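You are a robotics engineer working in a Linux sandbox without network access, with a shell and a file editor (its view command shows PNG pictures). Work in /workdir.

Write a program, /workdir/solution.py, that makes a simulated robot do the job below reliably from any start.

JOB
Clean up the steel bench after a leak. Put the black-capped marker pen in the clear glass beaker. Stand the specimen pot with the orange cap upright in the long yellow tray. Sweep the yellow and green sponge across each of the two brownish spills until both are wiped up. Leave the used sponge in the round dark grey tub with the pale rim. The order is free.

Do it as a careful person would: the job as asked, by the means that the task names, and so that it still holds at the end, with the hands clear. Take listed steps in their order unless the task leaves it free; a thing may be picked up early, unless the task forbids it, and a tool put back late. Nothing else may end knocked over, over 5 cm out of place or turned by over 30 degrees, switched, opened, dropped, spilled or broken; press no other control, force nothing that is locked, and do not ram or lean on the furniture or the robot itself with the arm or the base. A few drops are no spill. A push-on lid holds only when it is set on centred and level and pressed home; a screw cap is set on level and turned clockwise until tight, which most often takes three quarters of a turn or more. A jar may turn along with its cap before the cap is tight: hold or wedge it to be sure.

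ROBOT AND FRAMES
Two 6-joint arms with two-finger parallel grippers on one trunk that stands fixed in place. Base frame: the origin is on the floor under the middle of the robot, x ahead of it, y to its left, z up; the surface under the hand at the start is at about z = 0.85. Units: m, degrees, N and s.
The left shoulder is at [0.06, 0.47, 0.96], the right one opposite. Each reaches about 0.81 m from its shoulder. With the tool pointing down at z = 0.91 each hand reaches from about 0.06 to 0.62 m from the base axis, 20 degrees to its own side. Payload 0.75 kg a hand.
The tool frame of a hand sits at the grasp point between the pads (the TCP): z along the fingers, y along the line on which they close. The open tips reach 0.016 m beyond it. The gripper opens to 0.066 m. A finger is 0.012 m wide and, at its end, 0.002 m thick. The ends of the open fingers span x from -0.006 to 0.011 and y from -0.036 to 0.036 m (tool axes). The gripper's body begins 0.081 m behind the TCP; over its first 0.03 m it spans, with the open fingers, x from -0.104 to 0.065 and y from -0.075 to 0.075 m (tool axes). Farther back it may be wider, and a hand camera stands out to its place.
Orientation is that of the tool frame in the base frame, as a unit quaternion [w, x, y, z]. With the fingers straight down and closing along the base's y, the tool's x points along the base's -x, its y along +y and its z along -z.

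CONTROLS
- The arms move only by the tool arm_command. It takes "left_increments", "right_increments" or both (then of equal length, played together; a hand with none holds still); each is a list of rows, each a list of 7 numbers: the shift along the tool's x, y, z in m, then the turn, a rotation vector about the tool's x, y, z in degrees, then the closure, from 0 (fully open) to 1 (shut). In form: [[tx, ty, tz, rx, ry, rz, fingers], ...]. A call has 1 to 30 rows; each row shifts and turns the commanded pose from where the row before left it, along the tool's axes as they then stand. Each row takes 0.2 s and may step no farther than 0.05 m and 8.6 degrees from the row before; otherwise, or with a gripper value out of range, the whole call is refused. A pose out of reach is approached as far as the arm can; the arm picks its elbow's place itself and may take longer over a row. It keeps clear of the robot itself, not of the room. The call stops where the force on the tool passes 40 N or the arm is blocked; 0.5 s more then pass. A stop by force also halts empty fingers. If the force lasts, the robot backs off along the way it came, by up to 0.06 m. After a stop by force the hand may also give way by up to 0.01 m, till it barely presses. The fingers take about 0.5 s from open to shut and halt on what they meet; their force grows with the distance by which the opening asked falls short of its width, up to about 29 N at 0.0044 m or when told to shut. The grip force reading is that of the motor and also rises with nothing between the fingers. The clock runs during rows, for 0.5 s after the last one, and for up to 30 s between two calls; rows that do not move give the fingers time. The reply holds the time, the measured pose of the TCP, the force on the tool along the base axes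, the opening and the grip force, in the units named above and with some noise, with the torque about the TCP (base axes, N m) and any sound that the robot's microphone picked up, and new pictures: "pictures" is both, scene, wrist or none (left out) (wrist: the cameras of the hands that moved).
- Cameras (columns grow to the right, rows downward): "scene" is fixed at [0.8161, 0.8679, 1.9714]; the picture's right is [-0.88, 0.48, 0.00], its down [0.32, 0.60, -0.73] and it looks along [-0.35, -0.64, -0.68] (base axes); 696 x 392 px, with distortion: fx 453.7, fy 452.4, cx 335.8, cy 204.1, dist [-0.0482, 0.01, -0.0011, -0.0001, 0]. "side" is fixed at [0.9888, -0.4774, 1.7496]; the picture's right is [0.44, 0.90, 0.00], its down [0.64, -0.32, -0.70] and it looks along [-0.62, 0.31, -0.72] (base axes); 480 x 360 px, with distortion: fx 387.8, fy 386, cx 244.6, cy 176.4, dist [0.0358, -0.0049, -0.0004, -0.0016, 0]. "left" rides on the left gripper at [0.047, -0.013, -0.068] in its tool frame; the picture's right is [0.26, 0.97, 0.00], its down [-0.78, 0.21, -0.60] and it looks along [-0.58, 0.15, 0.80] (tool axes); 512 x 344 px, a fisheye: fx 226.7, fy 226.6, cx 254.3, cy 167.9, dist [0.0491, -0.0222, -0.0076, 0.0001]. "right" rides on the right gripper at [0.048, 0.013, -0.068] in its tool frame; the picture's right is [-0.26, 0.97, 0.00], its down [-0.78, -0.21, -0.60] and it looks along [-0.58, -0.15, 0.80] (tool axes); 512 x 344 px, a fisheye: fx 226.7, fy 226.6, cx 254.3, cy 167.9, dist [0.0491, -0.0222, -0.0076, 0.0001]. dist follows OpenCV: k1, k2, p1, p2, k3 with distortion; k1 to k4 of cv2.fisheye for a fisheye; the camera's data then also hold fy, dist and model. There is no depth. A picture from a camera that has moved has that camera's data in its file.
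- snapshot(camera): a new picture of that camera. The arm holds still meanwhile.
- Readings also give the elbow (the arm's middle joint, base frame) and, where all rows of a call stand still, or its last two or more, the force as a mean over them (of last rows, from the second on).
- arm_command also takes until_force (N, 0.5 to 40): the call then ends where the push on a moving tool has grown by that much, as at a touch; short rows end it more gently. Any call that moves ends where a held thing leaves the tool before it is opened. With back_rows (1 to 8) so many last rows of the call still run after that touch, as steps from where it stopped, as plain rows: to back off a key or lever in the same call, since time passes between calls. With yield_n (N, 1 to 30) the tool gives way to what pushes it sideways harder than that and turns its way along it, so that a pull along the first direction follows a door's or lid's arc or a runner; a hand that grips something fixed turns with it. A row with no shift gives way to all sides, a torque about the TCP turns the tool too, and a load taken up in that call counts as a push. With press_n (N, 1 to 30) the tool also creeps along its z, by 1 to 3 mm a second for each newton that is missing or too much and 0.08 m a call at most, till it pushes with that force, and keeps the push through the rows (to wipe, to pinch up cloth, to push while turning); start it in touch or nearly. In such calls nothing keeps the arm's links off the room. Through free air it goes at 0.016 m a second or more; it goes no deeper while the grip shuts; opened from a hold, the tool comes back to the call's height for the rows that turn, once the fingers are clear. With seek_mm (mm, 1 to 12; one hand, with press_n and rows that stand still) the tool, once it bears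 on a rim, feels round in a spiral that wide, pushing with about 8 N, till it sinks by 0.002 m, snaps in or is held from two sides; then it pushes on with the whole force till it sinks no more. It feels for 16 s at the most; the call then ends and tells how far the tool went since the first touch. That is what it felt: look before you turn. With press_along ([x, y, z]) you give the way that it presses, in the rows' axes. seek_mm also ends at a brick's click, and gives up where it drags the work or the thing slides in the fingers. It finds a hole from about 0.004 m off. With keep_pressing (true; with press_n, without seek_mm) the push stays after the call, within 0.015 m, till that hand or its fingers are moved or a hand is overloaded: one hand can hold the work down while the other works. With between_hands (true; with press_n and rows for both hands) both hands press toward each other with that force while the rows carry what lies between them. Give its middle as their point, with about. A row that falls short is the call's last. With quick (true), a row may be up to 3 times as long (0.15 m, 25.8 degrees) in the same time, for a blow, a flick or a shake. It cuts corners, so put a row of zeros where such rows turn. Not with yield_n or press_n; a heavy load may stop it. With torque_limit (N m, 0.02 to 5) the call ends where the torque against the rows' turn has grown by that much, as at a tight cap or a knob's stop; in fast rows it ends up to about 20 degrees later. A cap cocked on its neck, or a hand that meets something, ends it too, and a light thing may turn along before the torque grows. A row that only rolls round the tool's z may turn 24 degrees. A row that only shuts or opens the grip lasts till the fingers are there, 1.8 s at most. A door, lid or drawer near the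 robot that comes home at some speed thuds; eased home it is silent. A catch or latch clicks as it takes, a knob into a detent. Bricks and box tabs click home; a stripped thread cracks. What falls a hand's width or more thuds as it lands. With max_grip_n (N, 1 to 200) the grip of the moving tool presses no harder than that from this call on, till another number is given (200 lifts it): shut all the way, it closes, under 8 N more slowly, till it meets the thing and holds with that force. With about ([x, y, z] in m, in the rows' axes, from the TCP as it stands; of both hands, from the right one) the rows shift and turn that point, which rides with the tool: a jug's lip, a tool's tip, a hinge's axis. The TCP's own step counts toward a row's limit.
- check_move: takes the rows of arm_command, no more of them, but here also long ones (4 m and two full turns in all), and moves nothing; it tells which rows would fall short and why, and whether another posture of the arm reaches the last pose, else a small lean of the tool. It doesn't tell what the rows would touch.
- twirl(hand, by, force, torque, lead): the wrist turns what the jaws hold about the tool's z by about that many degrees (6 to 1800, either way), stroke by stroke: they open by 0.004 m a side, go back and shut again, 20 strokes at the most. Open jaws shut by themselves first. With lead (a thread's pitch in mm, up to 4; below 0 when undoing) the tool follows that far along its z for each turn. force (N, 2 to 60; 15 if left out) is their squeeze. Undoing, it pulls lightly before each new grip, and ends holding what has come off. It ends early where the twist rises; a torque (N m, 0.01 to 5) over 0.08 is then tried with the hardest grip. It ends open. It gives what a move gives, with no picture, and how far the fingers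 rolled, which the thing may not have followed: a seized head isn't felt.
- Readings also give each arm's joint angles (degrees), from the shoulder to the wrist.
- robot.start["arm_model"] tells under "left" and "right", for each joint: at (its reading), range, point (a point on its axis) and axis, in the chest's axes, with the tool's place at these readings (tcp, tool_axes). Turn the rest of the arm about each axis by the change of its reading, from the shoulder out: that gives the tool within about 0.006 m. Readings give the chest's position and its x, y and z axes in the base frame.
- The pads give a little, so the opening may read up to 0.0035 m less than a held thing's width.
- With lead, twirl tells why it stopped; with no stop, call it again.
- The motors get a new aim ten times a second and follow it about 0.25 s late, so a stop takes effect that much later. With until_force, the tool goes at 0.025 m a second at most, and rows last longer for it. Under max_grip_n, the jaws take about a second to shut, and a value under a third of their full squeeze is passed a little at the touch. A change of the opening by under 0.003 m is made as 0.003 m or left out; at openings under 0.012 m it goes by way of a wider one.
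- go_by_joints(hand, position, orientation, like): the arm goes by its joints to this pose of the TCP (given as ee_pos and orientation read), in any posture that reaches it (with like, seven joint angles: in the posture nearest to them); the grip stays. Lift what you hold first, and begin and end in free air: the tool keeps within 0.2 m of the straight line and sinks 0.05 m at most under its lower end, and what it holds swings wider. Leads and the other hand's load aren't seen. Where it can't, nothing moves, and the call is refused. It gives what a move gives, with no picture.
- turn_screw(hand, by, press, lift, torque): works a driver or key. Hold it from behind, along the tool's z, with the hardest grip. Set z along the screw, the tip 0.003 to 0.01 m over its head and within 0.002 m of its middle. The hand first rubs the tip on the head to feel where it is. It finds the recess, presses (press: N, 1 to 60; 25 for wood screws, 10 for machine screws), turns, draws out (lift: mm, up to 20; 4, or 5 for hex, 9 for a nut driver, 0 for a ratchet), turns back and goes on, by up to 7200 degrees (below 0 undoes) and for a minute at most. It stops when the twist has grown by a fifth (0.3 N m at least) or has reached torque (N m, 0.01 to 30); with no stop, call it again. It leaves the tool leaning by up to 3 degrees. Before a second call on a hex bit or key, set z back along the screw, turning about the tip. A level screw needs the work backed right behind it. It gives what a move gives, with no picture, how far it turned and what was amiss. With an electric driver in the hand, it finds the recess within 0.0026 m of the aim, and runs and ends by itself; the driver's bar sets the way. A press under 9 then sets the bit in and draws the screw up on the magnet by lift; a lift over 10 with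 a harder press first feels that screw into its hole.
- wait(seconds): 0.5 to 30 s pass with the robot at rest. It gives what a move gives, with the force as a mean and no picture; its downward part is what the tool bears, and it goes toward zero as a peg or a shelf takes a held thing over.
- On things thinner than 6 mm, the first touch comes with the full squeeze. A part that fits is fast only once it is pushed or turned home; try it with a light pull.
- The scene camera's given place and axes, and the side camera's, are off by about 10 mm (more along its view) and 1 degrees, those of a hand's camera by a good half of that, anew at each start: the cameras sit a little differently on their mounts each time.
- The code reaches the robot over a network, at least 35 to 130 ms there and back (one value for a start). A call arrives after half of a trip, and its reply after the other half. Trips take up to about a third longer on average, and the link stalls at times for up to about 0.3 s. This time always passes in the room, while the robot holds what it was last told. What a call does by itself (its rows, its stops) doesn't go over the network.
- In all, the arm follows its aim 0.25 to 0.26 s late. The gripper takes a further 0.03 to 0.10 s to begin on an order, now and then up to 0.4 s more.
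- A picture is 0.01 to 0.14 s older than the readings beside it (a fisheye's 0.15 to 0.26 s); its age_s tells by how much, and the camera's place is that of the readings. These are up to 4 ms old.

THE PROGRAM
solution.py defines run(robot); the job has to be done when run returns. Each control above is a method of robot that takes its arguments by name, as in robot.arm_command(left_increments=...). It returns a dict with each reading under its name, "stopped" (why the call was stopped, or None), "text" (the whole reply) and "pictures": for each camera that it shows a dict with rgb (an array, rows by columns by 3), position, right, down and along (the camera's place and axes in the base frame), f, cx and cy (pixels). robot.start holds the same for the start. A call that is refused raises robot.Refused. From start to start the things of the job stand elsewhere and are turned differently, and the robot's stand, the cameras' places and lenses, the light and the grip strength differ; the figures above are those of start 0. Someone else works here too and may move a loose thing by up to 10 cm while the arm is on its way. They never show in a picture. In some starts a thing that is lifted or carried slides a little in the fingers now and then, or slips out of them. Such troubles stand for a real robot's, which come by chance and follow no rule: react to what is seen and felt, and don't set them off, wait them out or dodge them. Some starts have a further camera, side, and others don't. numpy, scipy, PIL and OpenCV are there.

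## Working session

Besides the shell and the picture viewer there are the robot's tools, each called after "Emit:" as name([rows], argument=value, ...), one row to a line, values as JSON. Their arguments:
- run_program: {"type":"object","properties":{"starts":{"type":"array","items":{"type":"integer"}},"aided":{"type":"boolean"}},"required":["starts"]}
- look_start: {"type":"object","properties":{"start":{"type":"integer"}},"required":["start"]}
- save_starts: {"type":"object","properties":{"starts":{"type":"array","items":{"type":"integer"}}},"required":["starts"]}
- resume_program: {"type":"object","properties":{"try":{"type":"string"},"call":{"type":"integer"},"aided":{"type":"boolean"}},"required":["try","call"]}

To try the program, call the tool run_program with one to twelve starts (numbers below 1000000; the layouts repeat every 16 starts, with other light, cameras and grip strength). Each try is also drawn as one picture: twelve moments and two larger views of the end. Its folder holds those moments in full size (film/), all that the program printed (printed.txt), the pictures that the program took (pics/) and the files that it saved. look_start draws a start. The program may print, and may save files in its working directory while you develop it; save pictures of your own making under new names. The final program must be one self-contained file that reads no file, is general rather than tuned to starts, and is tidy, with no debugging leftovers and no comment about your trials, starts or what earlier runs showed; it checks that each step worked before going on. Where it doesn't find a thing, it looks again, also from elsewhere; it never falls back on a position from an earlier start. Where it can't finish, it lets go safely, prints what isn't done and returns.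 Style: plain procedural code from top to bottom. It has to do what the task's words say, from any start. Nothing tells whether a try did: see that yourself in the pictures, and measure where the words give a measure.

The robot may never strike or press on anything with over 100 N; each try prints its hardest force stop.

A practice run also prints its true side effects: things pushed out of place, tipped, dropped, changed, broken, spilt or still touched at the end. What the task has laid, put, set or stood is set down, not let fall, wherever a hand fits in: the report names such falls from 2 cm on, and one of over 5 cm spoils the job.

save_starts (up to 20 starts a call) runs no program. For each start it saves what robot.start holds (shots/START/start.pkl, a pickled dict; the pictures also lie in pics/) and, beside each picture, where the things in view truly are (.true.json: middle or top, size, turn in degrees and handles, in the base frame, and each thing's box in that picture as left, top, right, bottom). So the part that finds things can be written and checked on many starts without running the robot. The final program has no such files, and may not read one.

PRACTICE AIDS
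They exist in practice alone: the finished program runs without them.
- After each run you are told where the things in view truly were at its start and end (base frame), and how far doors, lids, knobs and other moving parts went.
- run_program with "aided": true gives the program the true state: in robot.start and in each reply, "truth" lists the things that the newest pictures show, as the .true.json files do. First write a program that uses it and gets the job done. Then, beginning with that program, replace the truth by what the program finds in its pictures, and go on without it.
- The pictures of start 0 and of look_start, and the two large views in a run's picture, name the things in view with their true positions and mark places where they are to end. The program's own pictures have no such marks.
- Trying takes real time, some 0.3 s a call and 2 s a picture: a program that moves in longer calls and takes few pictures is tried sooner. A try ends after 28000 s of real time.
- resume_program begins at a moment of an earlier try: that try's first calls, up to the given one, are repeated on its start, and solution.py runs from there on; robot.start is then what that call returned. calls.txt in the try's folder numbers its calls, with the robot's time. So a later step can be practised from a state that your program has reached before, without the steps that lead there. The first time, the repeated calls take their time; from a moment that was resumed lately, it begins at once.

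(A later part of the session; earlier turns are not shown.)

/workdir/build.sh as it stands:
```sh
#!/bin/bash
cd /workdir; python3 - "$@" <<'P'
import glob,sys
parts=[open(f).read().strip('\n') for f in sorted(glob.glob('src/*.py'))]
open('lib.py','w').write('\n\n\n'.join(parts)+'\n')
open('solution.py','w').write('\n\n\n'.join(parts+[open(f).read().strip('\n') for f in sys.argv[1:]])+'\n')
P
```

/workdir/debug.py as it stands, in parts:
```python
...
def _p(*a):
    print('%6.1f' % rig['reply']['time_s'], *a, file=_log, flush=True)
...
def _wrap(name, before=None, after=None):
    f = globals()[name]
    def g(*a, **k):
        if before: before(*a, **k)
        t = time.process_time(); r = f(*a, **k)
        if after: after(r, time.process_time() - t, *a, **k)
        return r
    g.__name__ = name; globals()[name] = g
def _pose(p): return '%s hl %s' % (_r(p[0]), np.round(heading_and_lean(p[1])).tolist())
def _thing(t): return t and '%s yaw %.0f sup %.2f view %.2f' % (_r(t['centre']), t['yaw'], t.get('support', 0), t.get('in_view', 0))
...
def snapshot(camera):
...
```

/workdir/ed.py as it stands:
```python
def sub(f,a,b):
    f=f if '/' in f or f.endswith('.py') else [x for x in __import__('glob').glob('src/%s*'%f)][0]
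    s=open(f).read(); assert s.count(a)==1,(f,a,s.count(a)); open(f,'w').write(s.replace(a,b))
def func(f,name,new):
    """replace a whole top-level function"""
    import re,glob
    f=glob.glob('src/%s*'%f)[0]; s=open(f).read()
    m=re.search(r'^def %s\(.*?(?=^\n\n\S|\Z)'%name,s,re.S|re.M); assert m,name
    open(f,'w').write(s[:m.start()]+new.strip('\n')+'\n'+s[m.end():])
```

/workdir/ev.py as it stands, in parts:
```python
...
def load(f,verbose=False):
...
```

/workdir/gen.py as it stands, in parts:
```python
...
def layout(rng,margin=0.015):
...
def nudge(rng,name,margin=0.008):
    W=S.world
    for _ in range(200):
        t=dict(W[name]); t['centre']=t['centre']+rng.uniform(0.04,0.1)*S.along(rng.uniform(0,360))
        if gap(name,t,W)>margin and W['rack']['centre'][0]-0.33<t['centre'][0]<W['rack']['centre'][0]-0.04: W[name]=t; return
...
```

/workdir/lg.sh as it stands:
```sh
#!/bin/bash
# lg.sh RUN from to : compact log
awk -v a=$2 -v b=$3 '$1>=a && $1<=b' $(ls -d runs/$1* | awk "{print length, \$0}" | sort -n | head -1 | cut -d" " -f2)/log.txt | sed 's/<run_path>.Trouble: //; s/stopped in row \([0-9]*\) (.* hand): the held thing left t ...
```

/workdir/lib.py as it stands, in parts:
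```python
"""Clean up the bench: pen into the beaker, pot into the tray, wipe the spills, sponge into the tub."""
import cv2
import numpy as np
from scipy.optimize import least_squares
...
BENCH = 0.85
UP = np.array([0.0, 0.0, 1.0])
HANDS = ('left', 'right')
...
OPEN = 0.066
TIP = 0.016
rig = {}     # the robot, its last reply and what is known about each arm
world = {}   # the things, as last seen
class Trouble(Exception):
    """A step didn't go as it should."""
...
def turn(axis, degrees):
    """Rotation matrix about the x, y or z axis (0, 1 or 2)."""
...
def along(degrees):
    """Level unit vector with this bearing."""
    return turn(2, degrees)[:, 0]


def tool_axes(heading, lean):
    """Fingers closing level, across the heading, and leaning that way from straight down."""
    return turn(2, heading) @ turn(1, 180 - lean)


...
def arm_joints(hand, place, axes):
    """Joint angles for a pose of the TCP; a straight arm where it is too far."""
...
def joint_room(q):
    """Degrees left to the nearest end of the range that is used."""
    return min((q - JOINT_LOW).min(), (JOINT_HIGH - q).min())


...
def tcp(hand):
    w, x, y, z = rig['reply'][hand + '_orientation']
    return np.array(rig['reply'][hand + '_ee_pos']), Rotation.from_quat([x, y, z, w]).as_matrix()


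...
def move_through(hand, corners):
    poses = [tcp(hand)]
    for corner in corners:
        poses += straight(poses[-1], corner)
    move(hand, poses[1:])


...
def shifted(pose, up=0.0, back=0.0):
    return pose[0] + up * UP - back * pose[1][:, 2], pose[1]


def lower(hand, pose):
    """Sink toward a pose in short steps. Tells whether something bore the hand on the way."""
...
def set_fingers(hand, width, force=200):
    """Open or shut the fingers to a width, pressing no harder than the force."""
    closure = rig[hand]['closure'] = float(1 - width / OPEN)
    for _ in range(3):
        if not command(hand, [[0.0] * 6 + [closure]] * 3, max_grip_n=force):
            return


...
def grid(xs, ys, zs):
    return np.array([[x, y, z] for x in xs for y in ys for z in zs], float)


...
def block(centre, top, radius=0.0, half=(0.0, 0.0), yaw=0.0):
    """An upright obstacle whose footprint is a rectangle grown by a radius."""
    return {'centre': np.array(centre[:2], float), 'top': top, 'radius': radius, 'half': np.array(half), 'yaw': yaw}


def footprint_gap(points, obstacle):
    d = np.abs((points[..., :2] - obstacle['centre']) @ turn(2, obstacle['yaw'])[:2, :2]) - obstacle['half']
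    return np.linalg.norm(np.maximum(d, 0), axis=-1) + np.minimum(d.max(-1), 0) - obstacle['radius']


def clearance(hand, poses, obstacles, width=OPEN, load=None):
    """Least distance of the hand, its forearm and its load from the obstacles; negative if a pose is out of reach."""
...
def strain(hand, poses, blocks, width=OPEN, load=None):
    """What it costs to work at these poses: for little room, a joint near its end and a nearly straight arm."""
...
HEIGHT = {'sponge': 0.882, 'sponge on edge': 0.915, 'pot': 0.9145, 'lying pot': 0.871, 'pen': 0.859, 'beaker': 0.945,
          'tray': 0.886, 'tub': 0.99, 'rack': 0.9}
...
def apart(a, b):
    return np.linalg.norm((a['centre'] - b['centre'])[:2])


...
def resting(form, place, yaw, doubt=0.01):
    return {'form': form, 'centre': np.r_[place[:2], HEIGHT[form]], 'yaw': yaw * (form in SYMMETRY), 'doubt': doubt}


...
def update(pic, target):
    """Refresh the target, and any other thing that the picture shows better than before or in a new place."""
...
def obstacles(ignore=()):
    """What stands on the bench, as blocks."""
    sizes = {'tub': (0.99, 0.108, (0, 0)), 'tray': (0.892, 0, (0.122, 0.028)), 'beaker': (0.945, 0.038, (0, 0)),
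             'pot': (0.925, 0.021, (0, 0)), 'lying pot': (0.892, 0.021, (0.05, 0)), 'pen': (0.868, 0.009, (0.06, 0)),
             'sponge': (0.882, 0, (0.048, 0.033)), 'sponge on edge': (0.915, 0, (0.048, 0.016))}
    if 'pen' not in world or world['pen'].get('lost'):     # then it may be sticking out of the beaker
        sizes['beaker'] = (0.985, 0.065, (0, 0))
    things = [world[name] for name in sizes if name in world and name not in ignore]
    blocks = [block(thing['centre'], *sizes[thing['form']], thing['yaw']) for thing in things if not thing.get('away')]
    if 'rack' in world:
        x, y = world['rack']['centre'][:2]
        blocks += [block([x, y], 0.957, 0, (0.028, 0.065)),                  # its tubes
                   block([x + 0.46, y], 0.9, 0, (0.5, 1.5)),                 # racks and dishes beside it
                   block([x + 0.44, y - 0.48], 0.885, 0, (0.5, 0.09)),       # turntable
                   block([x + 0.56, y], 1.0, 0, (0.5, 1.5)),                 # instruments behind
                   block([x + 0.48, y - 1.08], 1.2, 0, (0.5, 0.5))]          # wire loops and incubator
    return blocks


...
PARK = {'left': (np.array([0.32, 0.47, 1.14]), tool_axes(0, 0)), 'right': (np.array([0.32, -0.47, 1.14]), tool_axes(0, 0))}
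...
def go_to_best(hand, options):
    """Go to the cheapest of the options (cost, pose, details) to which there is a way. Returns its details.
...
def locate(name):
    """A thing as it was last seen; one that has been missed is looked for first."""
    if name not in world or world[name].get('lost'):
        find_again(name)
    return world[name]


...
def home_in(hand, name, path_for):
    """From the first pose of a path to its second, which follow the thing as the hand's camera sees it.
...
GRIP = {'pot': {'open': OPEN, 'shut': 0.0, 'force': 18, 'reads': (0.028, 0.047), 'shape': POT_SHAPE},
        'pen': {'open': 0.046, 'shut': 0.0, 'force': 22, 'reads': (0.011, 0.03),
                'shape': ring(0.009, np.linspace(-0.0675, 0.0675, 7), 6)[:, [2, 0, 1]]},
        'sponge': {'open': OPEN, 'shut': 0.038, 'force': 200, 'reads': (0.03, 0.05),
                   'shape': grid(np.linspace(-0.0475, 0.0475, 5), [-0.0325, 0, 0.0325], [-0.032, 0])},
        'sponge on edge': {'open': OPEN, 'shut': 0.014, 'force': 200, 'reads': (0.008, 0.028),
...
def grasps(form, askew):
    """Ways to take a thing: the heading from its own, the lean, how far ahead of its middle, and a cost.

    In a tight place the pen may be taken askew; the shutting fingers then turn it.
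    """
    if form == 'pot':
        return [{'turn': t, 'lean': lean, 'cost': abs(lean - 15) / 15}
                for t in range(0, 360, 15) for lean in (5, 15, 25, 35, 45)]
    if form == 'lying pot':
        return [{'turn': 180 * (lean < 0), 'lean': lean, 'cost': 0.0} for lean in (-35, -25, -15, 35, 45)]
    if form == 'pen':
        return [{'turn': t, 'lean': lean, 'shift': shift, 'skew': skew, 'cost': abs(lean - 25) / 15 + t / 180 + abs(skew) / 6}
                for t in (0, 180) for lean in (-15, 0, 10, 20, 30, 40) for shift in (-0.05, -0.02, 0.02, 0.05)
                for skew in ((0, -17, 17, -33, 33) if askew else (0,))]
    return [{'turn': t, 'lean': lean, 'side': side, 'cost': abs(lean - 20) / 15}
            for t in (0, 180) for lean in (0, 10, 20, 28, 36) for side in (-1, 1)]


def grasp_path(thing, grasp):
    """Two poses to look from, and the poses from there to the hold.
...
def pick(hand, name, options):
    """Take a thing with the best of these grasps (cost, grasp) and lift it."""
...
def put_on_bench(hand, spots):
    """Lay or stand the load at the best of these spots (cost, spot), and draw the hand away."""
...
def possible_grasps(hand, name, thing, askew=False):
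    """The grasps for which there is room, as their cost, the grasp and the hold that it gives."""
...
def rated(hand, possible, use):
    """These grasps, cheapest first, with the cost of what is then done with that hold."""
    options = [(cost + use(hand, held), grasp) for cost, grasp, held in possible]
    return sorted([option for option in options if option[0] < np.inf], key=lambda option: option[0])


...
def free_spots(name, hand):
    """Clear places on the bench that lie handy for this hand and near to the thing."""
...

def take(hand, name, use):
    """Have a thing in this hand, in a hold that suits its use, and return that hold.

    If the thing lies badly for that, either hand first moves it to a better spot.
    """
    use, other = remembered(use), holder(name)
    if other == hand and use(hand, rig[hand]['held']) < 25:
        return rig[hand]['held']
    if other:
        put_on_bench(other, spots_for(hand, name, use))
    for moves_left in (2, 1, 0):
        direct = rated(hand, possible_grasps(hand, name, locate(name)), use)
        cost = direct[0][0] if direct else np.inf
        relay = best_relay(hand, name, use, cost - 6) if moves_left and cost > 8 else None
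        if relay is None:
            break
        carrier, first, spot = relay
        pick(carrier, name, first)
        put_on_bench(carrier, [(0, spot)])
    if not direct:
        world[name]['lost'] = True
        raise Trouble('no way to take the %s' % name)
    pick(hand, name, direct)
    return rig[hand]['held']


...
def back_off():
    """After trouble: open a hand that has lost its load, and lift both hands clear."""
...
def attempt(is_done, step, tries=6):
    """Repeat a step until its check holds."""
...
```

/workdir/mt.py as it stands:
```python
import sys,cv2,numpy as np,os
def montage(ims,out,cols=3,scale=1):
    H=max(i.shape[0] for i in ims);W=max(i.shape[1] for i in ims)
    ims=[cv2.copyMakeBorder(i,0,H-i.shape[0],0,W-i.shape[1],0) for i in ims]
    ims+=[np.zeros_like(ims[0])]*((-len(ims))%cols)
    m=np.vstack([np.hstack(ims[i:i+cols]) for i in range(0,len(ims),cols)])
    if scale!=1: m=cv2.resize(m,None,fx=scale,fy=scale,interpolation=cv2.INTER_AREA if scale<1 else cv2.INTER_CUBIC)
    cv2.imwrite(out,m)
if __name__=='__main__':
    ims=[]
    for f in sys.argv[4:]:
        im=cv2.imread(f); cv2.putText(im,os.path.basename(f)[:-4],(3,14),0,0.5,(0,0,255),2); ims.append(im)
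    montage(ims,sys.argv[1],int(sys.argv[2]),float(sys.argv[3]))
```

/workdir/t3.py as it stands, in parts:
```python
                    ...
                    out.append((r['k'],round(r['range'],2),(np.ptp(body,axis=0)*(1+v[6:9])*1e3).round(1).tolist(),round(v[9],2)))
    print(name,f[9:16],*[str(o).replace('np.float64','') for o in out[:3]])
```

```bash
cd /workdir && python3 - <<'E'
from ed import *
sub('80',"for lean in (-15, 0, 10, 20, 30, 40) for shift in (-0.05, -0.02, 0.02, 0.05)","for lean in (-15, 0, 10, 20, 30, 37) for shift in (-0.05, -0.02, 0.02)")
E
./build.sh debug.py; cat > t28.py <<'E'
import os; os.environ['OMP_NUM_THREADS']='1'
import numpy as np,lib as S,gen,sys
for s in map(int,sys.argv[1:]):
    rng=np.random.default_rng(s); W=gen.layout(rng)
    W['pot']=S.resting('pot',W['tray']['centre'],0)
    if S.apart(W['sponge'],W['beaker'])>=0.18: W['pen'].update(away=True,lost=True)
    print(s,{n:((W[n]['centre']-W['sponge']['centre'])[:2].round(3).tolist(),round(W[n]['yaw'])) for n in ('sponge','pen','beaker','tray')},W['sponge']['centre'],W['pen'].get('away'))
    blocks=S.obstacles(['sponge'])
    for g in S.grasps('sponge',True):
        path=S.grasp_path(W['sponge'],g); poses=path[:3]+path[-1:]
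        q=np.array([S.arm_joints('left',*p) for p in poses])
        if S.joint_room(q)>0: print('  ',g['turn'],g['lean'],g['side'],'room %.0f'%S.joint_room(q),np.round([S.clearance('left',poses,[b]) for b in blocks[:5]],3))
E
python3 t28.py 35 75 95
```

```text
35 {'sponge': ([0.0, 0.0], 112), 'pen': ([0.12, -0.121], 64), 'beaker': ([0.092, 0.013], 0), 'tray': ([0.045, 0.141], -180)} [0.28079591 0.21349867 0.882     ] None
   0 0 -1 room 7 [ 0.093  0.066 -0.025  0.047  0.093]
   0 10 -1 room 3 [ 0.081  0.074 -0.026  0.063  0.081]
   0 20 -1 room 1 [ 0.068  0.068 -0.02   0.068  0.068]
   0 28 -1 room 0 [ 0.055  0.055 -0.015  0.055  0.055]
   180 0 -1 room 29 [ 0.093  0.069 -0.009  0.066  0.093]
   180 0 1 room 32 [ 0.093  0.069 -0.025  0.052  0.093]
   180 10 -1 room 22 [ 0.081  0.053 -0.008  0.057  0.081]
   180 10 1 room 24 [ 0.081  0.054 -0.022  0.041  0.081]
   180 20 -1 room 14 [-1. -1. -1. -1. -1.]
   180 20 1 room 17 [ 0.068  0.039 -0.021  0.035  0.068]
   180 28 -1 room 6 [-1. -1. -1. -1. -1.]
   180 28 1 room 9 [ 0.055  0.027 -0.014  0.029  0.055]
   180 36 1 room 4 [ 0.042  0.019 -0.007  0.021  0.042]
75 {'sponge': ([0.0, 0.0], 132), 'pen': ([0.019, -0.124], 175), 'beaker': ([0.048, 0.086], 0), 'tray': ([-0.02, 0.259], 91)} [0.42341761 0.22051102 0.882     ] None
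   0 0 -1 room 1 [ 0.093  0.078 -0.024  0.093  0.073]
   180 0 -1 room 40 [ 0.093  0.088 -0.004  0.093  0.062]
   180 0 1 room 39 [ 0.093  0.081 -0.022  0.093  0.069]
   180 10 -1 room 36 [ 0.081  0.076 -0.006  0.081  0.067]
   180 10 1 room 36 [ 0.081  0.069 -0.025  0.081  0.074]
   180 20 -1 room 22 [ 0.068  0.064 -0.011  0.068  0.068]
   180 20 1 room 22 [ 0.068  0.057 -0.023  0.068  0.068]
   180 28 -1 room 11 [-1. -1. -1. -1. -1.]
   180 28 1 room 11 [ 0.055  0.049 -0.019  0.055  0.055]
   180 36 1 room 2 [ 0.042  0.039 -0.016  0.042  0.042]
95 {'sponge': ([0.0, 0.0], -37), 'pen': ([0.07, -0.07], 38), 'beaker': ([0.066, 0.068], 0), 'tray': ([0.008, 0.254], -84)} [0.35660211 0.16928952 0.882     ] None
   0 0 -1 room 44 [ 0.093  0.076 -0.003  0.093  0.067]
   0 0 1 room 45 [ 0.093  0.062 -0.02   0.093  0.067]
   0 10 -1 room 34 [ 0.081  0.069 -0.005  0.081  0.069]
   0 10 1 room 34 [ 0.081  0.057 -0.022  0.081  0.07 ]
   0 20 -1 room 20 [ 0.068  0.063 -0.005  0.068  0.068]
   0 20 1 room 20 [ 0.068  0.049 -0.021  0.068  0.068]
   0 28 -1 room 9 [ 0.055  0.054 -0.004  0.055  0.055]
   0 28 1 room 9 [-1. -1. -1. -1. -1.]
```

```bash
cd /workdir && cat > e1.py <<'E'
from ed import *
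sub('80','''def take(hand, name, use):
    """Have a thing in this hand, in a hold that suits its use, and return that hold.

    If the thing lies badly for that, either hand first moves it to a better spot.
''','''def shove_path(thing, option):
    """Two poses to look from, then the shut fingertips go down beside the thing and push it along one of its axes."""
    way, axes = along(thing['yaw'] + option['way']), tool_axes(option['heading'], option['lean'])
    under = thing['centre'] + (BENCH - HEIGHT[thing['form']]) * UP - TIP * axes[:, 2]
    behind = (GRIP[thing['form']]['shape'] @ along(option['way'])).min()
    down = under + (behind - option['gap']) * way, axes
    return [shifted((under, axes), up=0.05, back=0.06), shifted((under, axes), up=0.05), shifted(down, up=0.05), down,
            shifted((under + (behind + option['length']) * way, axes), up=0.003)]


def shove_options(hand, name):
    """Ways to push a thing over clear bench to where it can be taken."""
    thing, blocks, options = world[name], obstacles([name]), []
    outline = thing['centre'] + GRIP[thing['form']]['shape'] @ turn(2, thing['yaw']).T
    for way, length in grid((0, 90, 180, 270), (0.045, 0.07, 0.095), [0])[:, :2]:
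        shift = length * along(thing['yaw'] + way)
        gaps = [min(footprint_gap(outline + t * shift, b).min() for b in blocks) for t in np.linspace(0, 1, 5)]
        moved = dict(thing, centre=thing['centre'] + shift)
        if min(gaps) < min(gaps[0] - 0.006, 0.01) or moved['centre'][0] < world['front'] - 0.01:
            continue
        after = min([cost for h in HANDS for cost, _, _ in possible_grasps(h, name, moved, True)], default=np.inf)
        for gap, heading, lean in grid((0.018, 0.034), range(0, 360, 30), (0, 20, 36)) if after < np.inf else ():
            option = {'way': way, 'length': length, 'gap': gap, 'heading': heading, 'lean': lean}
            path = shove_path(thing, option)
            if clearance(hand, path[2:4], obstacles(), 0.0) > 0.004:
                options.append((after + 20 * length + strain(hand, path, blocks, 0.0), path[0], option))
    return options


def shove(name):
    """Push a thing out of a place that is too tight for the open fingers."""
    options = {hand: shove_options(hand, name) for hand in HANDS if not rig[hand]['held']}
    hand = min(options, key=lambda hand: min([option[0] for option in options[hand]], default=np.inf))
    option = go_to_best(hand, options[hand])
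    path = home_in(hand, name, lambda thing: shove_path(thing, option))
    world[name]['lost'] = True
    set_fingers(hand, 0.003)
    move_through(hand, [path[2], shifted(path[3], up=0.016)])
    lower(hand, shifted(path[3], up=-0.01))
    start = shifted(tcp(hand), up=0.003)
    end = np.r_[path[4][0][:2], start[0][2]], start[1]
    move_through(hand, [start, end, (end[0] + 0.2 * (start[0] - end[0]), end[1])])
    move_through(hand, [shifted(tcp(hand), up=0.06)])
    set_fingers(hand, OPEN)


def take(hand, name, use):
    """Have a thing in this hand, in a hold that suits its use, and return that hold.

    If the thing lies badly for that, either hand first carries or pushes it to a better spot.
''')
sub('80','''        if relay is None:
            break
        carrier, first, spot = relay
        pick(carrier, name, first)
        put_on_bench(carrier, [(0, spot)])
    if not direct:
        world[name]['lost'] = True
        raise Trouble('no way to take the %s' % name)
''','''        if relay:
            carrier, first, spot = relay
            pick(carrier, name, first)
            put_on_bench(carrier, [(0, spot)])
        elif direct:
            break
        elif moves_left and name != 'pot' and world[name].get('close'):
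            shove(name)
        else:
            world[name]['lost'] = True
            raise Trouble('no way to take the %s' % name)
''')
E
echo
```

```text
(no output)
```

```bash
cd /workdir && cat > e1.py <<'E'
from ed import *
sub('80','''def take(hand, name, use):
    """Have a thing in this hand, in a hold that suits its use, and return that hold.

    If the thing lies badly for that, either hand first moves it to a better spot.
''','''def shove_path(thing, option):
    """Two poses to look from, then the shut fingertips go down beside the thing and push it along one of its axes."""
    way, axes = along(thing['yaw'] + option['way']), tool_axes(option['heading'], option['lean'])
    over = thing['centre'] + (BENCH - HEIGHT[thing['form']] + 0.06) * UP - TIP * axes[:, 2], axes
    touch = over[0] + (GRIP[thing['form']]['shape'] @ along(option['way'])).min() * way
    beside, beyond = (touch - option['gap'] * way, axes), (touch + option['length'] * way, axes)
    return [shifted(over, back=0.06), over, beside, shifted(beside, up=-0.06), shifted(beyond, up=-0.06), beyond]


def shove_options(hand, name):
    """Ways to push a thing over clear bench to where it can be taken."""
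    thing, blocks, options = world[name], obstacles([name]), []
    outline = thing['centre'] + GRIP[thing['form']]['shape'] @ turn(2, thing['yaw']).T
    for way, length in product((0, 90, 180, 270), (0.045, 0.07, 0.095)):
        shift = length * along(thing['yaw'] + way)
        gaps = [min(footprint_gap(outline + t * shift, b).min() for b in blocks) for t in np.linspace(0, 1, 5)]
        moved = dict(thing, centre=thing['centre'] + shift)
        if min(gaps) < min(gaps[0] - 0.006, 0.01) or moved['centre'][0] < world['front'] - 0.01:
            continue
        after = min([cost for h in HANDS for cost, _, _ in possible_grasps(h, name, moved, True)], default=np.inf)
        for gap, heading, lean in product((0.018, 0.034), range(0, 360, 30), (0, 20, 36)) if after < np.inf else ():
            option = {'way': way, 'length': length, 'gap': gap, 'heading': heading, 'lean': lean}
            path = shove_path(thing, option)
            if min(clearance(hand, path[:2], blocks), clearance(hand, path[2:4], obstacles(), 0.0)) > 0.006:
                options.append((after + 20 * length + strain(hand, path, blocks, 0.0), path[0], option))
    return [option for option in options if option[0] < np.inf]


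def shove(name):
    """Push a thing out of a place that is too tight for the open fingers. Tells whether there was a way."""
    options = {hand: shove_options(hand, name) for hand in HANDS if not rig[hand]['held']}
    hand = min(options, key=lambda hand: min([option[0] for option in options[hand]], default=np.inf))
    if not options[hand]:
        return False
    option = go_to_best(hand, options[hand])
    path = home_in(hand, name, lambda thing: shove_path(thing, option))
    world[name]['lost'] = True
    set_fingers(hand, 0.0, 10)
    move_through(hand, [path[2], shifted(path[3], up=0.016)])
    lower(hand, shifted(path[3], up=-0.01))
    start = shifted(tcp(hand), up=0.003)
    end = start[0] + path[4][0] - path[3][0], start[1]
    move_through(hand, [start, end])
    move_through(hand, [(0.8 * end[0] + 0.2 * start[0], end[1]), path[5]])
    world[name]['centre'] = world[name]['centre'] + option['length'] * along(world[name]['yaw'] + option['way'])
    set_fingers(hand, OPEN)
    return True


def take(hand, name, use):
    """Have a thing in this hand, in a hold that suits its use, and return that hold.

    If the thing lies badly for that, either hand first carries or pushes it to a better spot.
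''')
sub('80','''        if relay is None:
            break
        carrier, first, spot = relay
        pick(carrier, name, first)
        put_on_bench(carrier, [(0, spot)])
    if not direct:
        world[name]['lost'] = True
        raise Trouble('no way to take the %s' % name)
''','''        if relay:
            carrier, first, spot = relay
            pick(carrier, name, first)
            put_on_bench(carrier, [(0, spot)])
        elif direct:
            break
        elif not (moves_left and name != 'pot' and shove(name)):
            world[name]['lost'] = True
            raise Trouble('no way to take the %s' % name)
''')
sub('80',"for moves_left in (2, 1, 0):","for moves_left in (3, 2, 1, 0):")
sub('10',"import cv2\n","from itertools import product\n\nimport cv2\n")
E
python3 e1.py && ./build.sh debug.py && cat > t29.py <<'E'
import os; os.environ['OMP_NUM_THREADS']='1'
import numpy as np,lib as S,gen,sys,time,multiprocessing as mp
def job(s):
    rng=np.random.default_rng(s); W=gen.layout(rng); name=('pen','sponge')[s%2]
    W['pot']=S.resting('pot',W['tray']['centre'],0)
    if name=='pen': W['sponge']['away']=True
    elif S.apart(W['sponge'],W['beaker'])>=0.18: W['pen'].update(away=True,lost=True)
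    gen.nudge(rng,name)
    if any(S.possible_grasps(h,name,W[name],True) for h in S.HANDS): return s,name,None
    t=time.time()
    o=[x for h in S.HANDS for x in S.shove_options(h,name)]
    b=min(o,key=lambda x:x[0]) if o else None
    return s,name,(b and (round(b[0],1),b[2]),round(time.time()-t,1),(W[name]['centre']-W['rack']['centre'])[:2].round(2),W[name]['centre'][:2].round(2),round(W[name]['yaw']))
if __name__=='__main__':
    with mp.Pool(2) as P: R=P.map(job,range(400),4)
    for r in R:
        if r[2]: print(r)
E
time python3 t29.py | sed "s/np.float64//g; s/array//g; s/'//g" | cut -c1-170
```

```text
(12, pen, (None, 1.8, ([-0.07, -0.11]), ([0.56, 0.11]), 154))
(24, pen, (((3.3), {way: 180, length: 0.095, gap: 0.018, heading: 60, lean: 36}), 3.5, ([-0.18, -0.03]), ([0.36, 0.19]), -16))
(44, pen, (((11.3), {way: 180, length: 0.095, gap: 0.018, heading: 330, lean: 20}), 1.9, ([-0.08, -0.07]), ([0.55, 0.1 ]), 78))
(52, pen, (None, 1.6, ([-0.08, -0.12]), ([0.6 , 0.15]), 98))
(78, pen, (None, 1.5, ([-0.06, -0.16]), ([0.58, 0.06]), 119))
(84, pen, (((14.1), {way: 270, length: 0.07, gap: 0.034, heading: 60, lean: 36}), 1.9, ([-0.1 , -0.05]), ([0.54, 0.22]), -52))
(86, pen, (None, 0.9, ([-0.07, -0.11]), ([0.61, 0.16]), -80))
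(108, pen, (None, 2.4, ([-0.05, -0.12]), ([0.48, 0.2 ]), -48))
(124, pen, (None, 1.5, ([-0.05, -0.09]), ([0.63, 0.18]), 135))
(148, pen, (None, 2.4, ([-0.05, -0.12]), ([0.48, 0.15]), -59))
(166, pen, (None, 1.0, ([-0.05, -0.14]), ([0.63, 0.13]), -146))
(174, pen, (None, 1.5, ([-0.07, -0.07]), ([0.46, 0.25]), 119))
(182, pen, (None, 0.8, ([-0.05, -0.12]), ([0.59, 0.05]), -79))
(204, pen, (None, 2.0, ([-0.07, -0.09]), ([0.57, 0.13]), 87))
(224, pen, (((9.2), {way: 90, length: 0.095, gap: 0.034, heading: 0, lean: 36}), 2.0, ([-0.09, -0.02]), ([0.59, 0.2 ]), 64))
(257, sponge, (((2.2), {way: 0, length: 0.045, gap: 0.034, heading: 60, lean: 20}), 0.8, ([-0.2 , -0.01]), ([0.43, 0.26]), 165))
(258, pen, (None, 2.7, ([-0.18,  0.02]), ([0.41, 0.24]), 144))
(274, pen, (((20.6), {way: 180, length: 0.095, gap: 0.018, heading: 0, lean: 36}), 3.4, ([-0.07, -0.1 ]), ([0.52, 0.22]), 79))
(284, pen, (None, 1.9, ([-0.08, -0.03]), ([0.46, 0.24]), -73))
(325, sponge, (((4.0), {way: 0, length: 0.07, gap: 0.018, heading: 270, lean: 36}), 1.3, ([-0.18,  0.07]), ([0.35, 0.29]), -133))
(330, pen, (None, 2.5, ([-0.05, -0.14]), ([0.54, 0.18]), -67))
(348, pen, (None, 3.8, ([-0.07, -0.14]), ([0.46, 0.08]), -93))
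(354, pen, (None, 1.5, ([-0.05, -0.17]), ([0.58, 0.1 ]), -118))
(356, pen, (((16.4), {way: 180, length: 0.095, gap: 0.018, heading: 0, lean: 36}), 3.0, ([-0.07, -0.09]), ([0.46, 0.13]), -75))
(359, sponge, (((2.3), {way: 0, length: 0.07, gap: 0.018, heading: 30, lean: 36}), 1.0, ([-0.24, -0.02]), ([0.35, 0.2 ]), 109))
(364, pen, (None, 1.5, ([-0.07, -0.15]), ([0.52, 0.02]), 102))
(371, sponge, (((11.6), {way: 0, length: 0.095, gap: 0.018, heading: 0, lean: 36}), 0.8, ([-0.2 , -0.09]), ([0.48, 0.13]), -27))
(396, pen, (None, 1.1, ([-0.08, -0.07]), ([0.56, 0.15]), 114))
real	0m44.567s
user	1m27.125s
sys	0m0.081s
```

```bash
cd /workdir && python3 - <<'E'
import json,glob,numpy as np,collections
A=collections.defaultdict(list)
for s in range(16):
    T=[]
    for f in glob.glob('shots/%d/pics/*.true.json'%s):
        T+=json.load(open(f))['things']
    p=[np.array(t['centre'][:2]) for t in T if t['name']=='pot cap' and t['centre'][1]<0.2]
    if not p: continue
    r=p[0]+[0.28,0.3]
    for t in T:
        if 'centre' in t and 'size' in t and t['name'] not in ('marker pen','lab beaker','waste tub','sample tube','pot cap','specimen pot'):
            A[t['name']].append(tuple(np.round(np.array(t['centre'][:2])-r,3).tolist())+(t['size'][0],t['size'][1],t['foot_top_z'][1]))
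for k,v in A.items(): print(k,sorted(set(v))[:9])
E
python3 pv.py plain x1.5 c2 028_start21 3 4 2 5
```

```text
tube cap [(-0.018, -0.018, 0.018, 0.018, 0.955), (-0.018, 0.018, 0.018, 0.018, 0.955), (0.018, -0.054, 0.018, 0.018, 0.955), (0.018, 0.018, 0.018, 0.018, 0.955), (0.018, 0.054, 0.018, 0.018, 0.955)]
yellow drip tray [(-0.289, 0.196, 0.243, 0.056, 0.892), (-0.274, 0.195, 0.243, 0.056, 0.892), (-0.23, 0.122, 0.243, 0.056, 0.892), (-0.23, 0.173, 0.243, 0.056, 0.892), (-0.227, 0.193, 0.243, 0.056, 0.892), (-0.197, 0.25, 0.243, 0.056, 0.892)]
wire loop [(-0.004, -0.642, 0.008, 0.008, 1.062), (-0.004, -0.598, 0.008, 0.008, 1.062)]
loop stand [(-0.01, -0.62, 0.09, 0.044, 0.895)]
white tube rack [(0.0, 0.19, 0.152, 0.076, 0.9)]
petri dish lid [(0.0, -0.205, 0.094, 0.094, 0.866), (0.005, -0.32, 0.094, 0.094, 0.866)]
blood agar dish [(0.005, -0.32, 0.087, 0.087, 0.864)]
```

View /workdir/v/a.png

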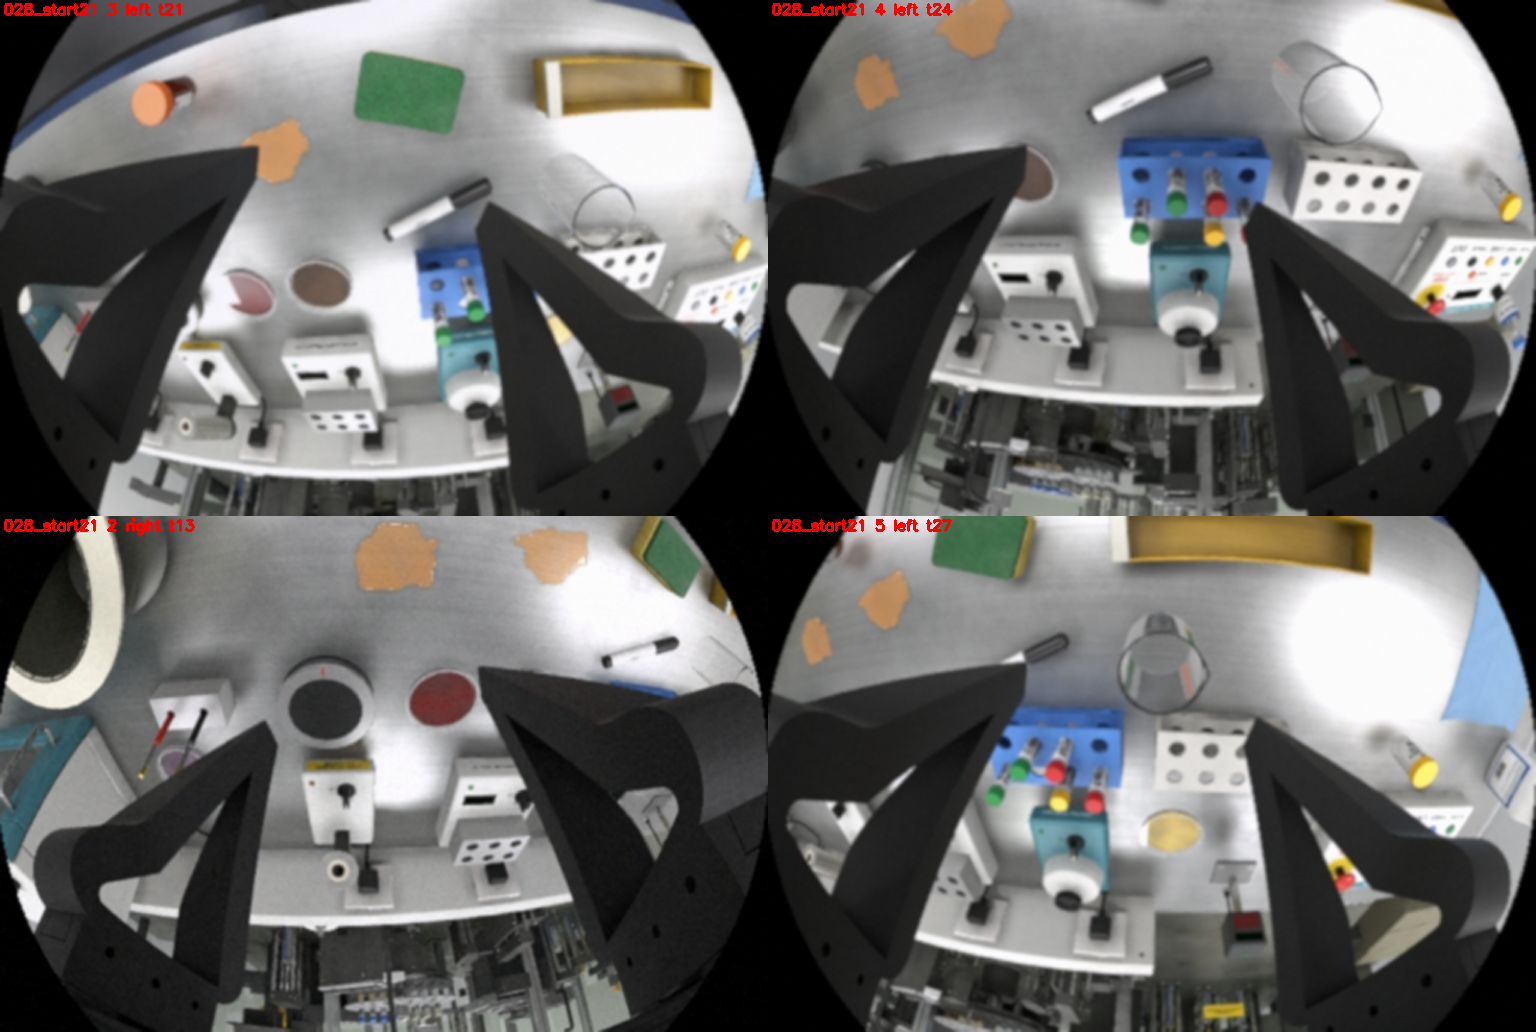

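```bash
cd /workdir && python3 - <<'E'
from ed import *
sub('70',"""                   block([x + 0.46, y], 0.9, 0, (0.5, 1.5)),                 # racks and dishes beside it
""","""                   block([x + 0.46, y + 0.42], 0.9, 0, (0.5, 0.5)),          # the rack itself and what stands to its left
                   block([x, y - 0.4], 0.868, 0.047, (0, 0.195)),            # dishes
""")
E
./build.sh debug.py; python3 t29.py | sed "s/np.float64//g; s/array//g; s/'//g" | cut -c1-170
```

```text
(24, pen, (((3.3), {way: 180, length: 0.095, gap: 0.018, heading: 60, lean: 36}), 3.7, ([-0.18, -0.03]), ([0.36, 0.19]), -16))
(44, pen, (((9.5), {way: 180, length: 0.07, gap: 0.018, heading: 330, lean: 20}), 2.1, ([-0.08, -0.07]), ([0.55, 0.1 ]), 78))
(78, pen, (None, 1.9, ([-0.06, -0.16]), ([0.58, 0.06]), 119))
(84, pen, (((13.6), {way: 270, length: 0.07, gap: 0.034, heading: 60, lean: 36}), 2.7, ([-0.1 , -0.05]), ([0.54, 0.22]), -52))
(124, pen, (None, 1.7, ([-0.05, -0.09]), ([0.63, 0.18]), 135))
(182, pen, (None, 0.9, ([-0.05, -0.12]), ([0.59, 0.05]), -79))
(204, pen, (None, 2.2, ([-0.07, -0.09]), ([0.57, 0.13]), 87))
(224, pen, (((9.2), {way: 90, length: 0.095, gap: 0.034, heading: 0, lean: 36}), 2.0, ([-0.09, -0.02]), ([0.59, 0.2 ]), 64))
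(257, sponge, (((2.2), {way: 0, length: 0.045, gap: 0.034, heading: 60, lean: 20}), 0.8, ([-0.2 , -0.01]), ([0.43, 0.26]), 165))
(258, pen, (None, 2.7, ([-0.18,  0.02]), ([0.41, 0.24]), 144))
(284, pen, (None, 2.7, ([-0.08, -0.03]), ([0.46, 0.24]), -73))
(325, sponge, (((4.0), {way: 0, length: 0.07, gap: 0.018, heading: 270, lean: 36}), 1.5, ([-0.18,  0.07]), ([0.35, 0.29]), -133))
(354, pen, (None, 1.7, ([-0.05, -0.17]), ([0.58, 0.1 ]), -118))
(359, sponge, (((2.3), {way: 0, length: 0.07, gap: 0.018, heading: 30, lean: 36}), 1.0, ([-0.24, -0.02]), ([0.35, 0.2 ]), 109))
(371, sponge, (((11.6), {way: 0, length: 0.095, gap: 0.018, heading: 0, lean: 36}), 0.9, ([-0.2 , -0.09]), ([0.48, 0.13]), -27))
```

```bash
cd /workdir && L=1 ./lg.sh 028_start16 135 212; cat exp.py | head -40
```

```text
 137.8 lower True at [0.456,0.136,0.866] goal [0.457,0.135,0.850] F [4.7,-2.9,18.4]
 140.6 fingers left (0,22) 0.015 18.1
 142.8 load [-0.045,-0,0.011] [-1,-0,0.007] w 0.015 18.3 (p20)
 142.8 go left [0.451,0.288,1.103] hl [90,-82]
 158.3 chose {'heading': 90,'tilt': 8} cost 0.3
 159.3 load [-0.042,0.000,0.012] [-0.991,0.003,0.129] w 0.015 18.1 (p21)
 159.3 update beaker [0.452,0.302,0.942] yaw 0 sup 0.93 view 0.50 tcp [0.453,0.290,1.100] hl [91,-81]
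 163.3 load [-0.042,-0.000,0.010] [-0.994,-0.003,0.105] w 0.015 17.7 (p22)
 163.3 update beaker [0.451,0.301,0.942] yaw 0 sup 0.90 view 0.51 tcp [0.452,0.293,1.071] hl [90,-74]
 168.9 lower True at [0.454,0.293,1.058] goal [0.451,0.292,1.040] F [2.1,0.6,5.7]
 168.9 TROUBLE the pen met the rim of the beaker
 168.9 go left [0.456,0.310,1.097] hl [-120,-76]
 183.9 chose {'heading': 240,'tilt': 8} cost 0.0
 185.0 load [-0.042,-0.000,0.010] [-0.994,-0.003,0.105] w 0.015 17.8 (p23)
 185.0 update beaker [0.444,0.290,0.943] yaw 0 sup 1.00 view 0.50 tcp [0.458,0.308,1.092] hl [-121,-75]
 189.2 load [-0.042,-0.000,0.010] [-0.994,-0.003,0.105] w 0.015 18.2 (p24)
 189.2 update beaker [0.445,0.29,0.942] yaw 0 sup 1.00 view 0.49 tcp [0.449,0.298,1.072] hl [-120,-76]
 198.2 lower False at [0.449,0.299,1.039] goal [0.450,0.298,1.041] F [-10,11,-0.3]
 205.3 lower True at [0.447,0.294,0.964] goal [0.447,0.293,0.941] F [-9.7,10.8,10]
 207.7 fingers left (0.066,) 0.065 0.0
 210.9 update beaker [0.447,0.289,0.941] yaw 0 sup 0.71 view 1.00 tcp [0.412,0.232,1.050] hl [-121,-76] (p25)
 210.9 confirmed beaker True
 210.9 END put_pen_in_beaker True cpu 10 real 407
 210.9 STEP wipe_spills
 210.9 PICK right sponge [0.319,0.060,0.882] yaw 93 0.0
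def experiment(robot):
    rig.update(robot=robot, reply=robot.start, shunned=[], handled=set(), chosen=PARK['left'], surveys=0)
    for hand in HANDS:
        rig[hand] = {'lag': np.array([0, -0.3, -0.2, 0, -0.4, 0]), 'closure': 0.0, 'held': None, 'mount': (np.zeros(3), np.eye(3)), 'measured': False}
    world.clear(); world['spills'] = []
    attempt(all_is_seen, look_round, 3)
    h = 'left'
    pick(h, 'pot', rated_grasps(h, 'pot', world['pot'], lambda h, held: 0))
    place, axes = tcp(h); heading, lean = heading_and_lean(axes)
    move_through(h, [(place + [0.03, 0.01, 0.01], tool_axes(heading, lean + 38))])
    let_go(h); world['pot']['lost'] = True; rig['reply'] = robot.wait(seconds=1)
    back_off()
    print(attempt(pot_is_in_tray, stand_pot_in_tray, 4))
def run(robot):
    try: experiment(robot)
    finally: pickle.dump(_pics, open('pics.pkl', 'wb'))
```

```bash
cd /workdir && awk 'NR>=150 && NR<=156' runs/028_start16/calls.txt | cut -c1-400; cat >> debug.py <<'E'
def lower(hand, pose, _lower=lower):
    lags = []; mv = globals()['move']
    def spy(h, poses, pressing=False):
        mv(h, poses, pressing); lags.append(round(1000 * (tcp(h)[0][2] - poses[-1][0][2]), 1))
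    globals()['move'] = spy
    try: return _lower(hand, pose)
    finally: globals()['move'] = mv; _p('  lags', [float(x) for x in lags])
_wrap('shove', before=lambda n: _p('SHOVE', n, _thing(world[n])))
E
cat > exp.py <<'E'
def truly(tag):
    r = rig['robot'].snapshot(camera='scene')
    for t in r.get('truth', []):
        if t['name'] in ('marker pen', 'sponge', 'lab beaker'): _p('TRUE', tag, t['name'], t['centre'], t.get('yaw'), t.get('tilt'))
def experiment(robot):
    rig.update(robot=robot, reply=robot.start, shunned=[], handled=set(), chosen=PARK['left'], surveys=0)
    for hand in HANDS:
        rig[hand] = {'lag': np.array([0, -0.3, -0.2, 0, -0.4, 0]), 'closure': 0.0, 'held': None, 'mount': (np.zeros(3), np.eye(3)), 'measured': False}
    world.clear(); world['spills'] = []
    attempt(all_is_seen, look_round, 3)
    h = 'left'
    truly('start')
    for skew in (33, -33, 'pen', 'sponge'):
        try:
            if skew in ('pen', 'sponge'):
                locate(skew); print(shove(skew)); locate(skew)
            else:
                locate('pen')
                o = [x for x in possible_grasps(h, 'pen', world['pen'], True) if x[1]['skew'] == skew]
                pick(h, 'pen', rated(h, o, lambda h, held: 0)); truly('held')
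                _p('HAND', _pose(tcp(h)))
                put_on_bench(h, [(0.1 * k, s) for k, s in enumerate(free_spots('pen', h))])
        except Trouble as t:
            back_off()
        truly(str(skew))
def run(robot):
    try: experiment(robot)
    finally: pickle.dump(_pics, open('pics.pkl', 'wb'))
E
./build.sh debug.py exp.py
```

```text
150 204.6 s arm_command
151 205.3 s arm_command
152 206.1 s arm_command
153 207.7 s arm_command
154 209.8 s arm_command
155 210.9 s wait
156 210.9 s snapshot
```

Emit:
run_program(starts=[21,4], aided=true)

```text
start 21: the program ran to its end; ended at 179 s after 129 calls; force stops 0; side effects: sponge was laid on the spill, not wiped over it; picture: runs/029_start21/film.png
truly, at the start (base frame, m): marker pen middle [0.442, 0.175, 0.859], turned 114.0 degrees; lab beaker middle [0.42, 0.335, 0.897], turned -84.0 degrees; specimen pot middle [0.255, -0.08, 0.884], turned 90.0 degrees; drip tray top [0.297, 0.407, 0.854], turned 95.0 degrees; sponge middle [0.304, 0.155, 0.866]; waste tub middle [0.335, -0.471, 0.92], turned -58.0 degrees; wire loop middle [0.531, -0.422, 0.96], turned 90.0 degrees; wire loop middle [0.531, -0.378, 0.96], turned 90.0 degrees; pot cap middle [0.255, -0.08, 0.915], turned 90.0 degrees; tube cap middle [0.517, 0.202, 0.948], turned -99.0 degrees; incubator switch middle [0.6, -0.65, 1.111], turned to 0.0 degrees (shut 0.0, open 90.0); tube cap middle [0.517, 0.238, 0.948], turned -110.0 degrees; loop stand middle [0.525, -0.4, 0.872], turned -90.0 degrees; tube cap middle [0.553, 0.166, 0.948], turned -66.0 degrees; sample tube middle [0.517, 0.202, 0.903], turned -99.0 degrees; tube cap middle [0.553, 0.238, 0.948], turned -77.0 degrees
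truly, at the end (base frame, m): marker pen middle [0.405, 0.481, 0.859], turned -35.0 degrees; lab beaker middle [0.42, 0.335, 0.897], turned -84.0 degrees; specimen pot middle [0.255, -0.08, 0.884], turned 90.0 degrees; drip tray top [0.297, 0.407, 0.854], turned 95.0 degrees; sponge middle [0.318, 0.206, 0.866]; waste tub middle [0.335, -0.471, 0.92], turned -58.0 degrees; tube cap middle [0.517, 0.238, 0.948], turned -110.0 degrees; yellow drip tray middle [0.297, 0.406, 0.871], turned 95.0 degrees; tube cap middle [0.517, 0.202, 0.948], turned -99.0 degrees; tube cap middle [0.553, 0.274, 0.948], turned -88.0 degrees; sample tube middle [0.517, 0.238, 0.903], turned -110.0 degrees; tube cap middle [0.553, 0.238, 0.948], turned -77.0 degrees; sample tube middle [0.517, 0.202, 0.903], turned -99.0 degrees; sample tube middle [0.553, 0.274, 0.903], turned -88.0 degrees; sample tube middle [0.553, 0.238, 0.903], turned -77.0 degrees; tube cap middle [0.553, 0.166, 0.948], turned -66.0 degrees
truly, parts that move: incubator switch turns from 0 (shut) to 90 (open) degrees: 0 at the start, 0 to 0 on the way, 0 at the end; turntable disc turns from 0 (shut) to 360 (open) degrees: 0 at the start, 0 to 0 on the way, 0 at the end
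False
True

start 4: the program ran to its end; ended at 222 s after 161 calls; force stops 0; side effects: sponge was laid on the spill, not wiped over it; picture: runs/029_start4/film.png
truly, at the start (base frame, m): marker pen middle [0.574, 0.113, 0.859], turned -39.0 degrees; lab beaker middle [0.555, 0.263, 0.897], turned 62.0 degrees; specimen pot middle [0.405, -0.13, 0.884], turned 90.0 degrees; drip tray top [0.455, 0.293, 0.854], turned 87.0 degrees; sponge middle [0.425, 0.084, 0.866]; waste tub middle [0.488, -0.411, 0.92], turned 79.0 degrees; pot cap middle [0.405, -0.13, 0.915], turned 90.0 degrees; yellow drip tray middle [0.455, 0.292, 0.871], turned 87.0 degrees
truly, at the end (base frame, m): marker pen middle [0.59, 0.525, 0.858], turned -29.0 degrees; lab beaker middle [0.555, 0.263, 0.897], turned 62.0 degrees; specimen pot middle [0.405, -0.13, 0.884], turned 90.0 degrees; drip tray top [0.455, 0.293, 0.854], turned 87.0 degrees; sponge middle [0.471, 0.066, 0.866]; waste tub middle [0.488, -0.411, 0.92], turned 79.0 degrees; yellow drip tray middle [0.455, 0.292, 0.871], turned 87.0 degrees; tube cap middle [0.668, 0.188, 0.948], turned -109.0 degrees; tube cap middle [0.668, 0.152, 0.948], turned -98.0 degrees; sample tube middle [0.668, 0.188, 0.903], turned -109.0 degrees; tube cap middle [0.704, 0.224, 0.948], turned -87.0 degrees; sample tube middle [0.668, 0.152, 0.903], turned -98.0 degrees; tube cap middle [0.704, 0.188, 0.948], turned -76.0 degrees; sample tube middle [0.704, 0.224, 0.903], turned -87.0 degrees; sample tube middle [0.704, 0.188, 0.903], turned -76.0 degrees; tube cap middle [0.705, 0.116, 0.948], turned -65.0 degrees
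truly, parts that move: turntable disc turns from 0 (shut) to 360 (open) degrees: 0 at the start, 0 to 0 on the way, 0 at the end; top bench unit drawer slides from 0 (shut) to 475 (open) mm: 0 at the start, 0 to 0 on the way, 0 at the end; second bench unit drawer slides from 0 (shut) to 475 (open) mm: 0 at the start, 0 to 0 on the way, 0 at the end; streaking lane button slides from 0 (shut) to 3 (open) mm: -0 at the start, -0 to -0 on the way, -0 at the end; tube carousel button slides from 0 (shut) to 3 (open) mm: -0 at the start, -0 to -0 on the way, -0 at the end; outfeed button slides from 0 (shut) to 3 (open) mm: -0 at the start, -0 to -0 on the way, -0 at the end; sample track button slides from 0 (shut) to 3 (open) mm: -0 at the start, -0 to -0 on the way, -0 at the end; reset button slides from 0 (shut) to 3 (open) mm: -0 at the start, -0 to -0 on the way, -0 at the end
True
True
```

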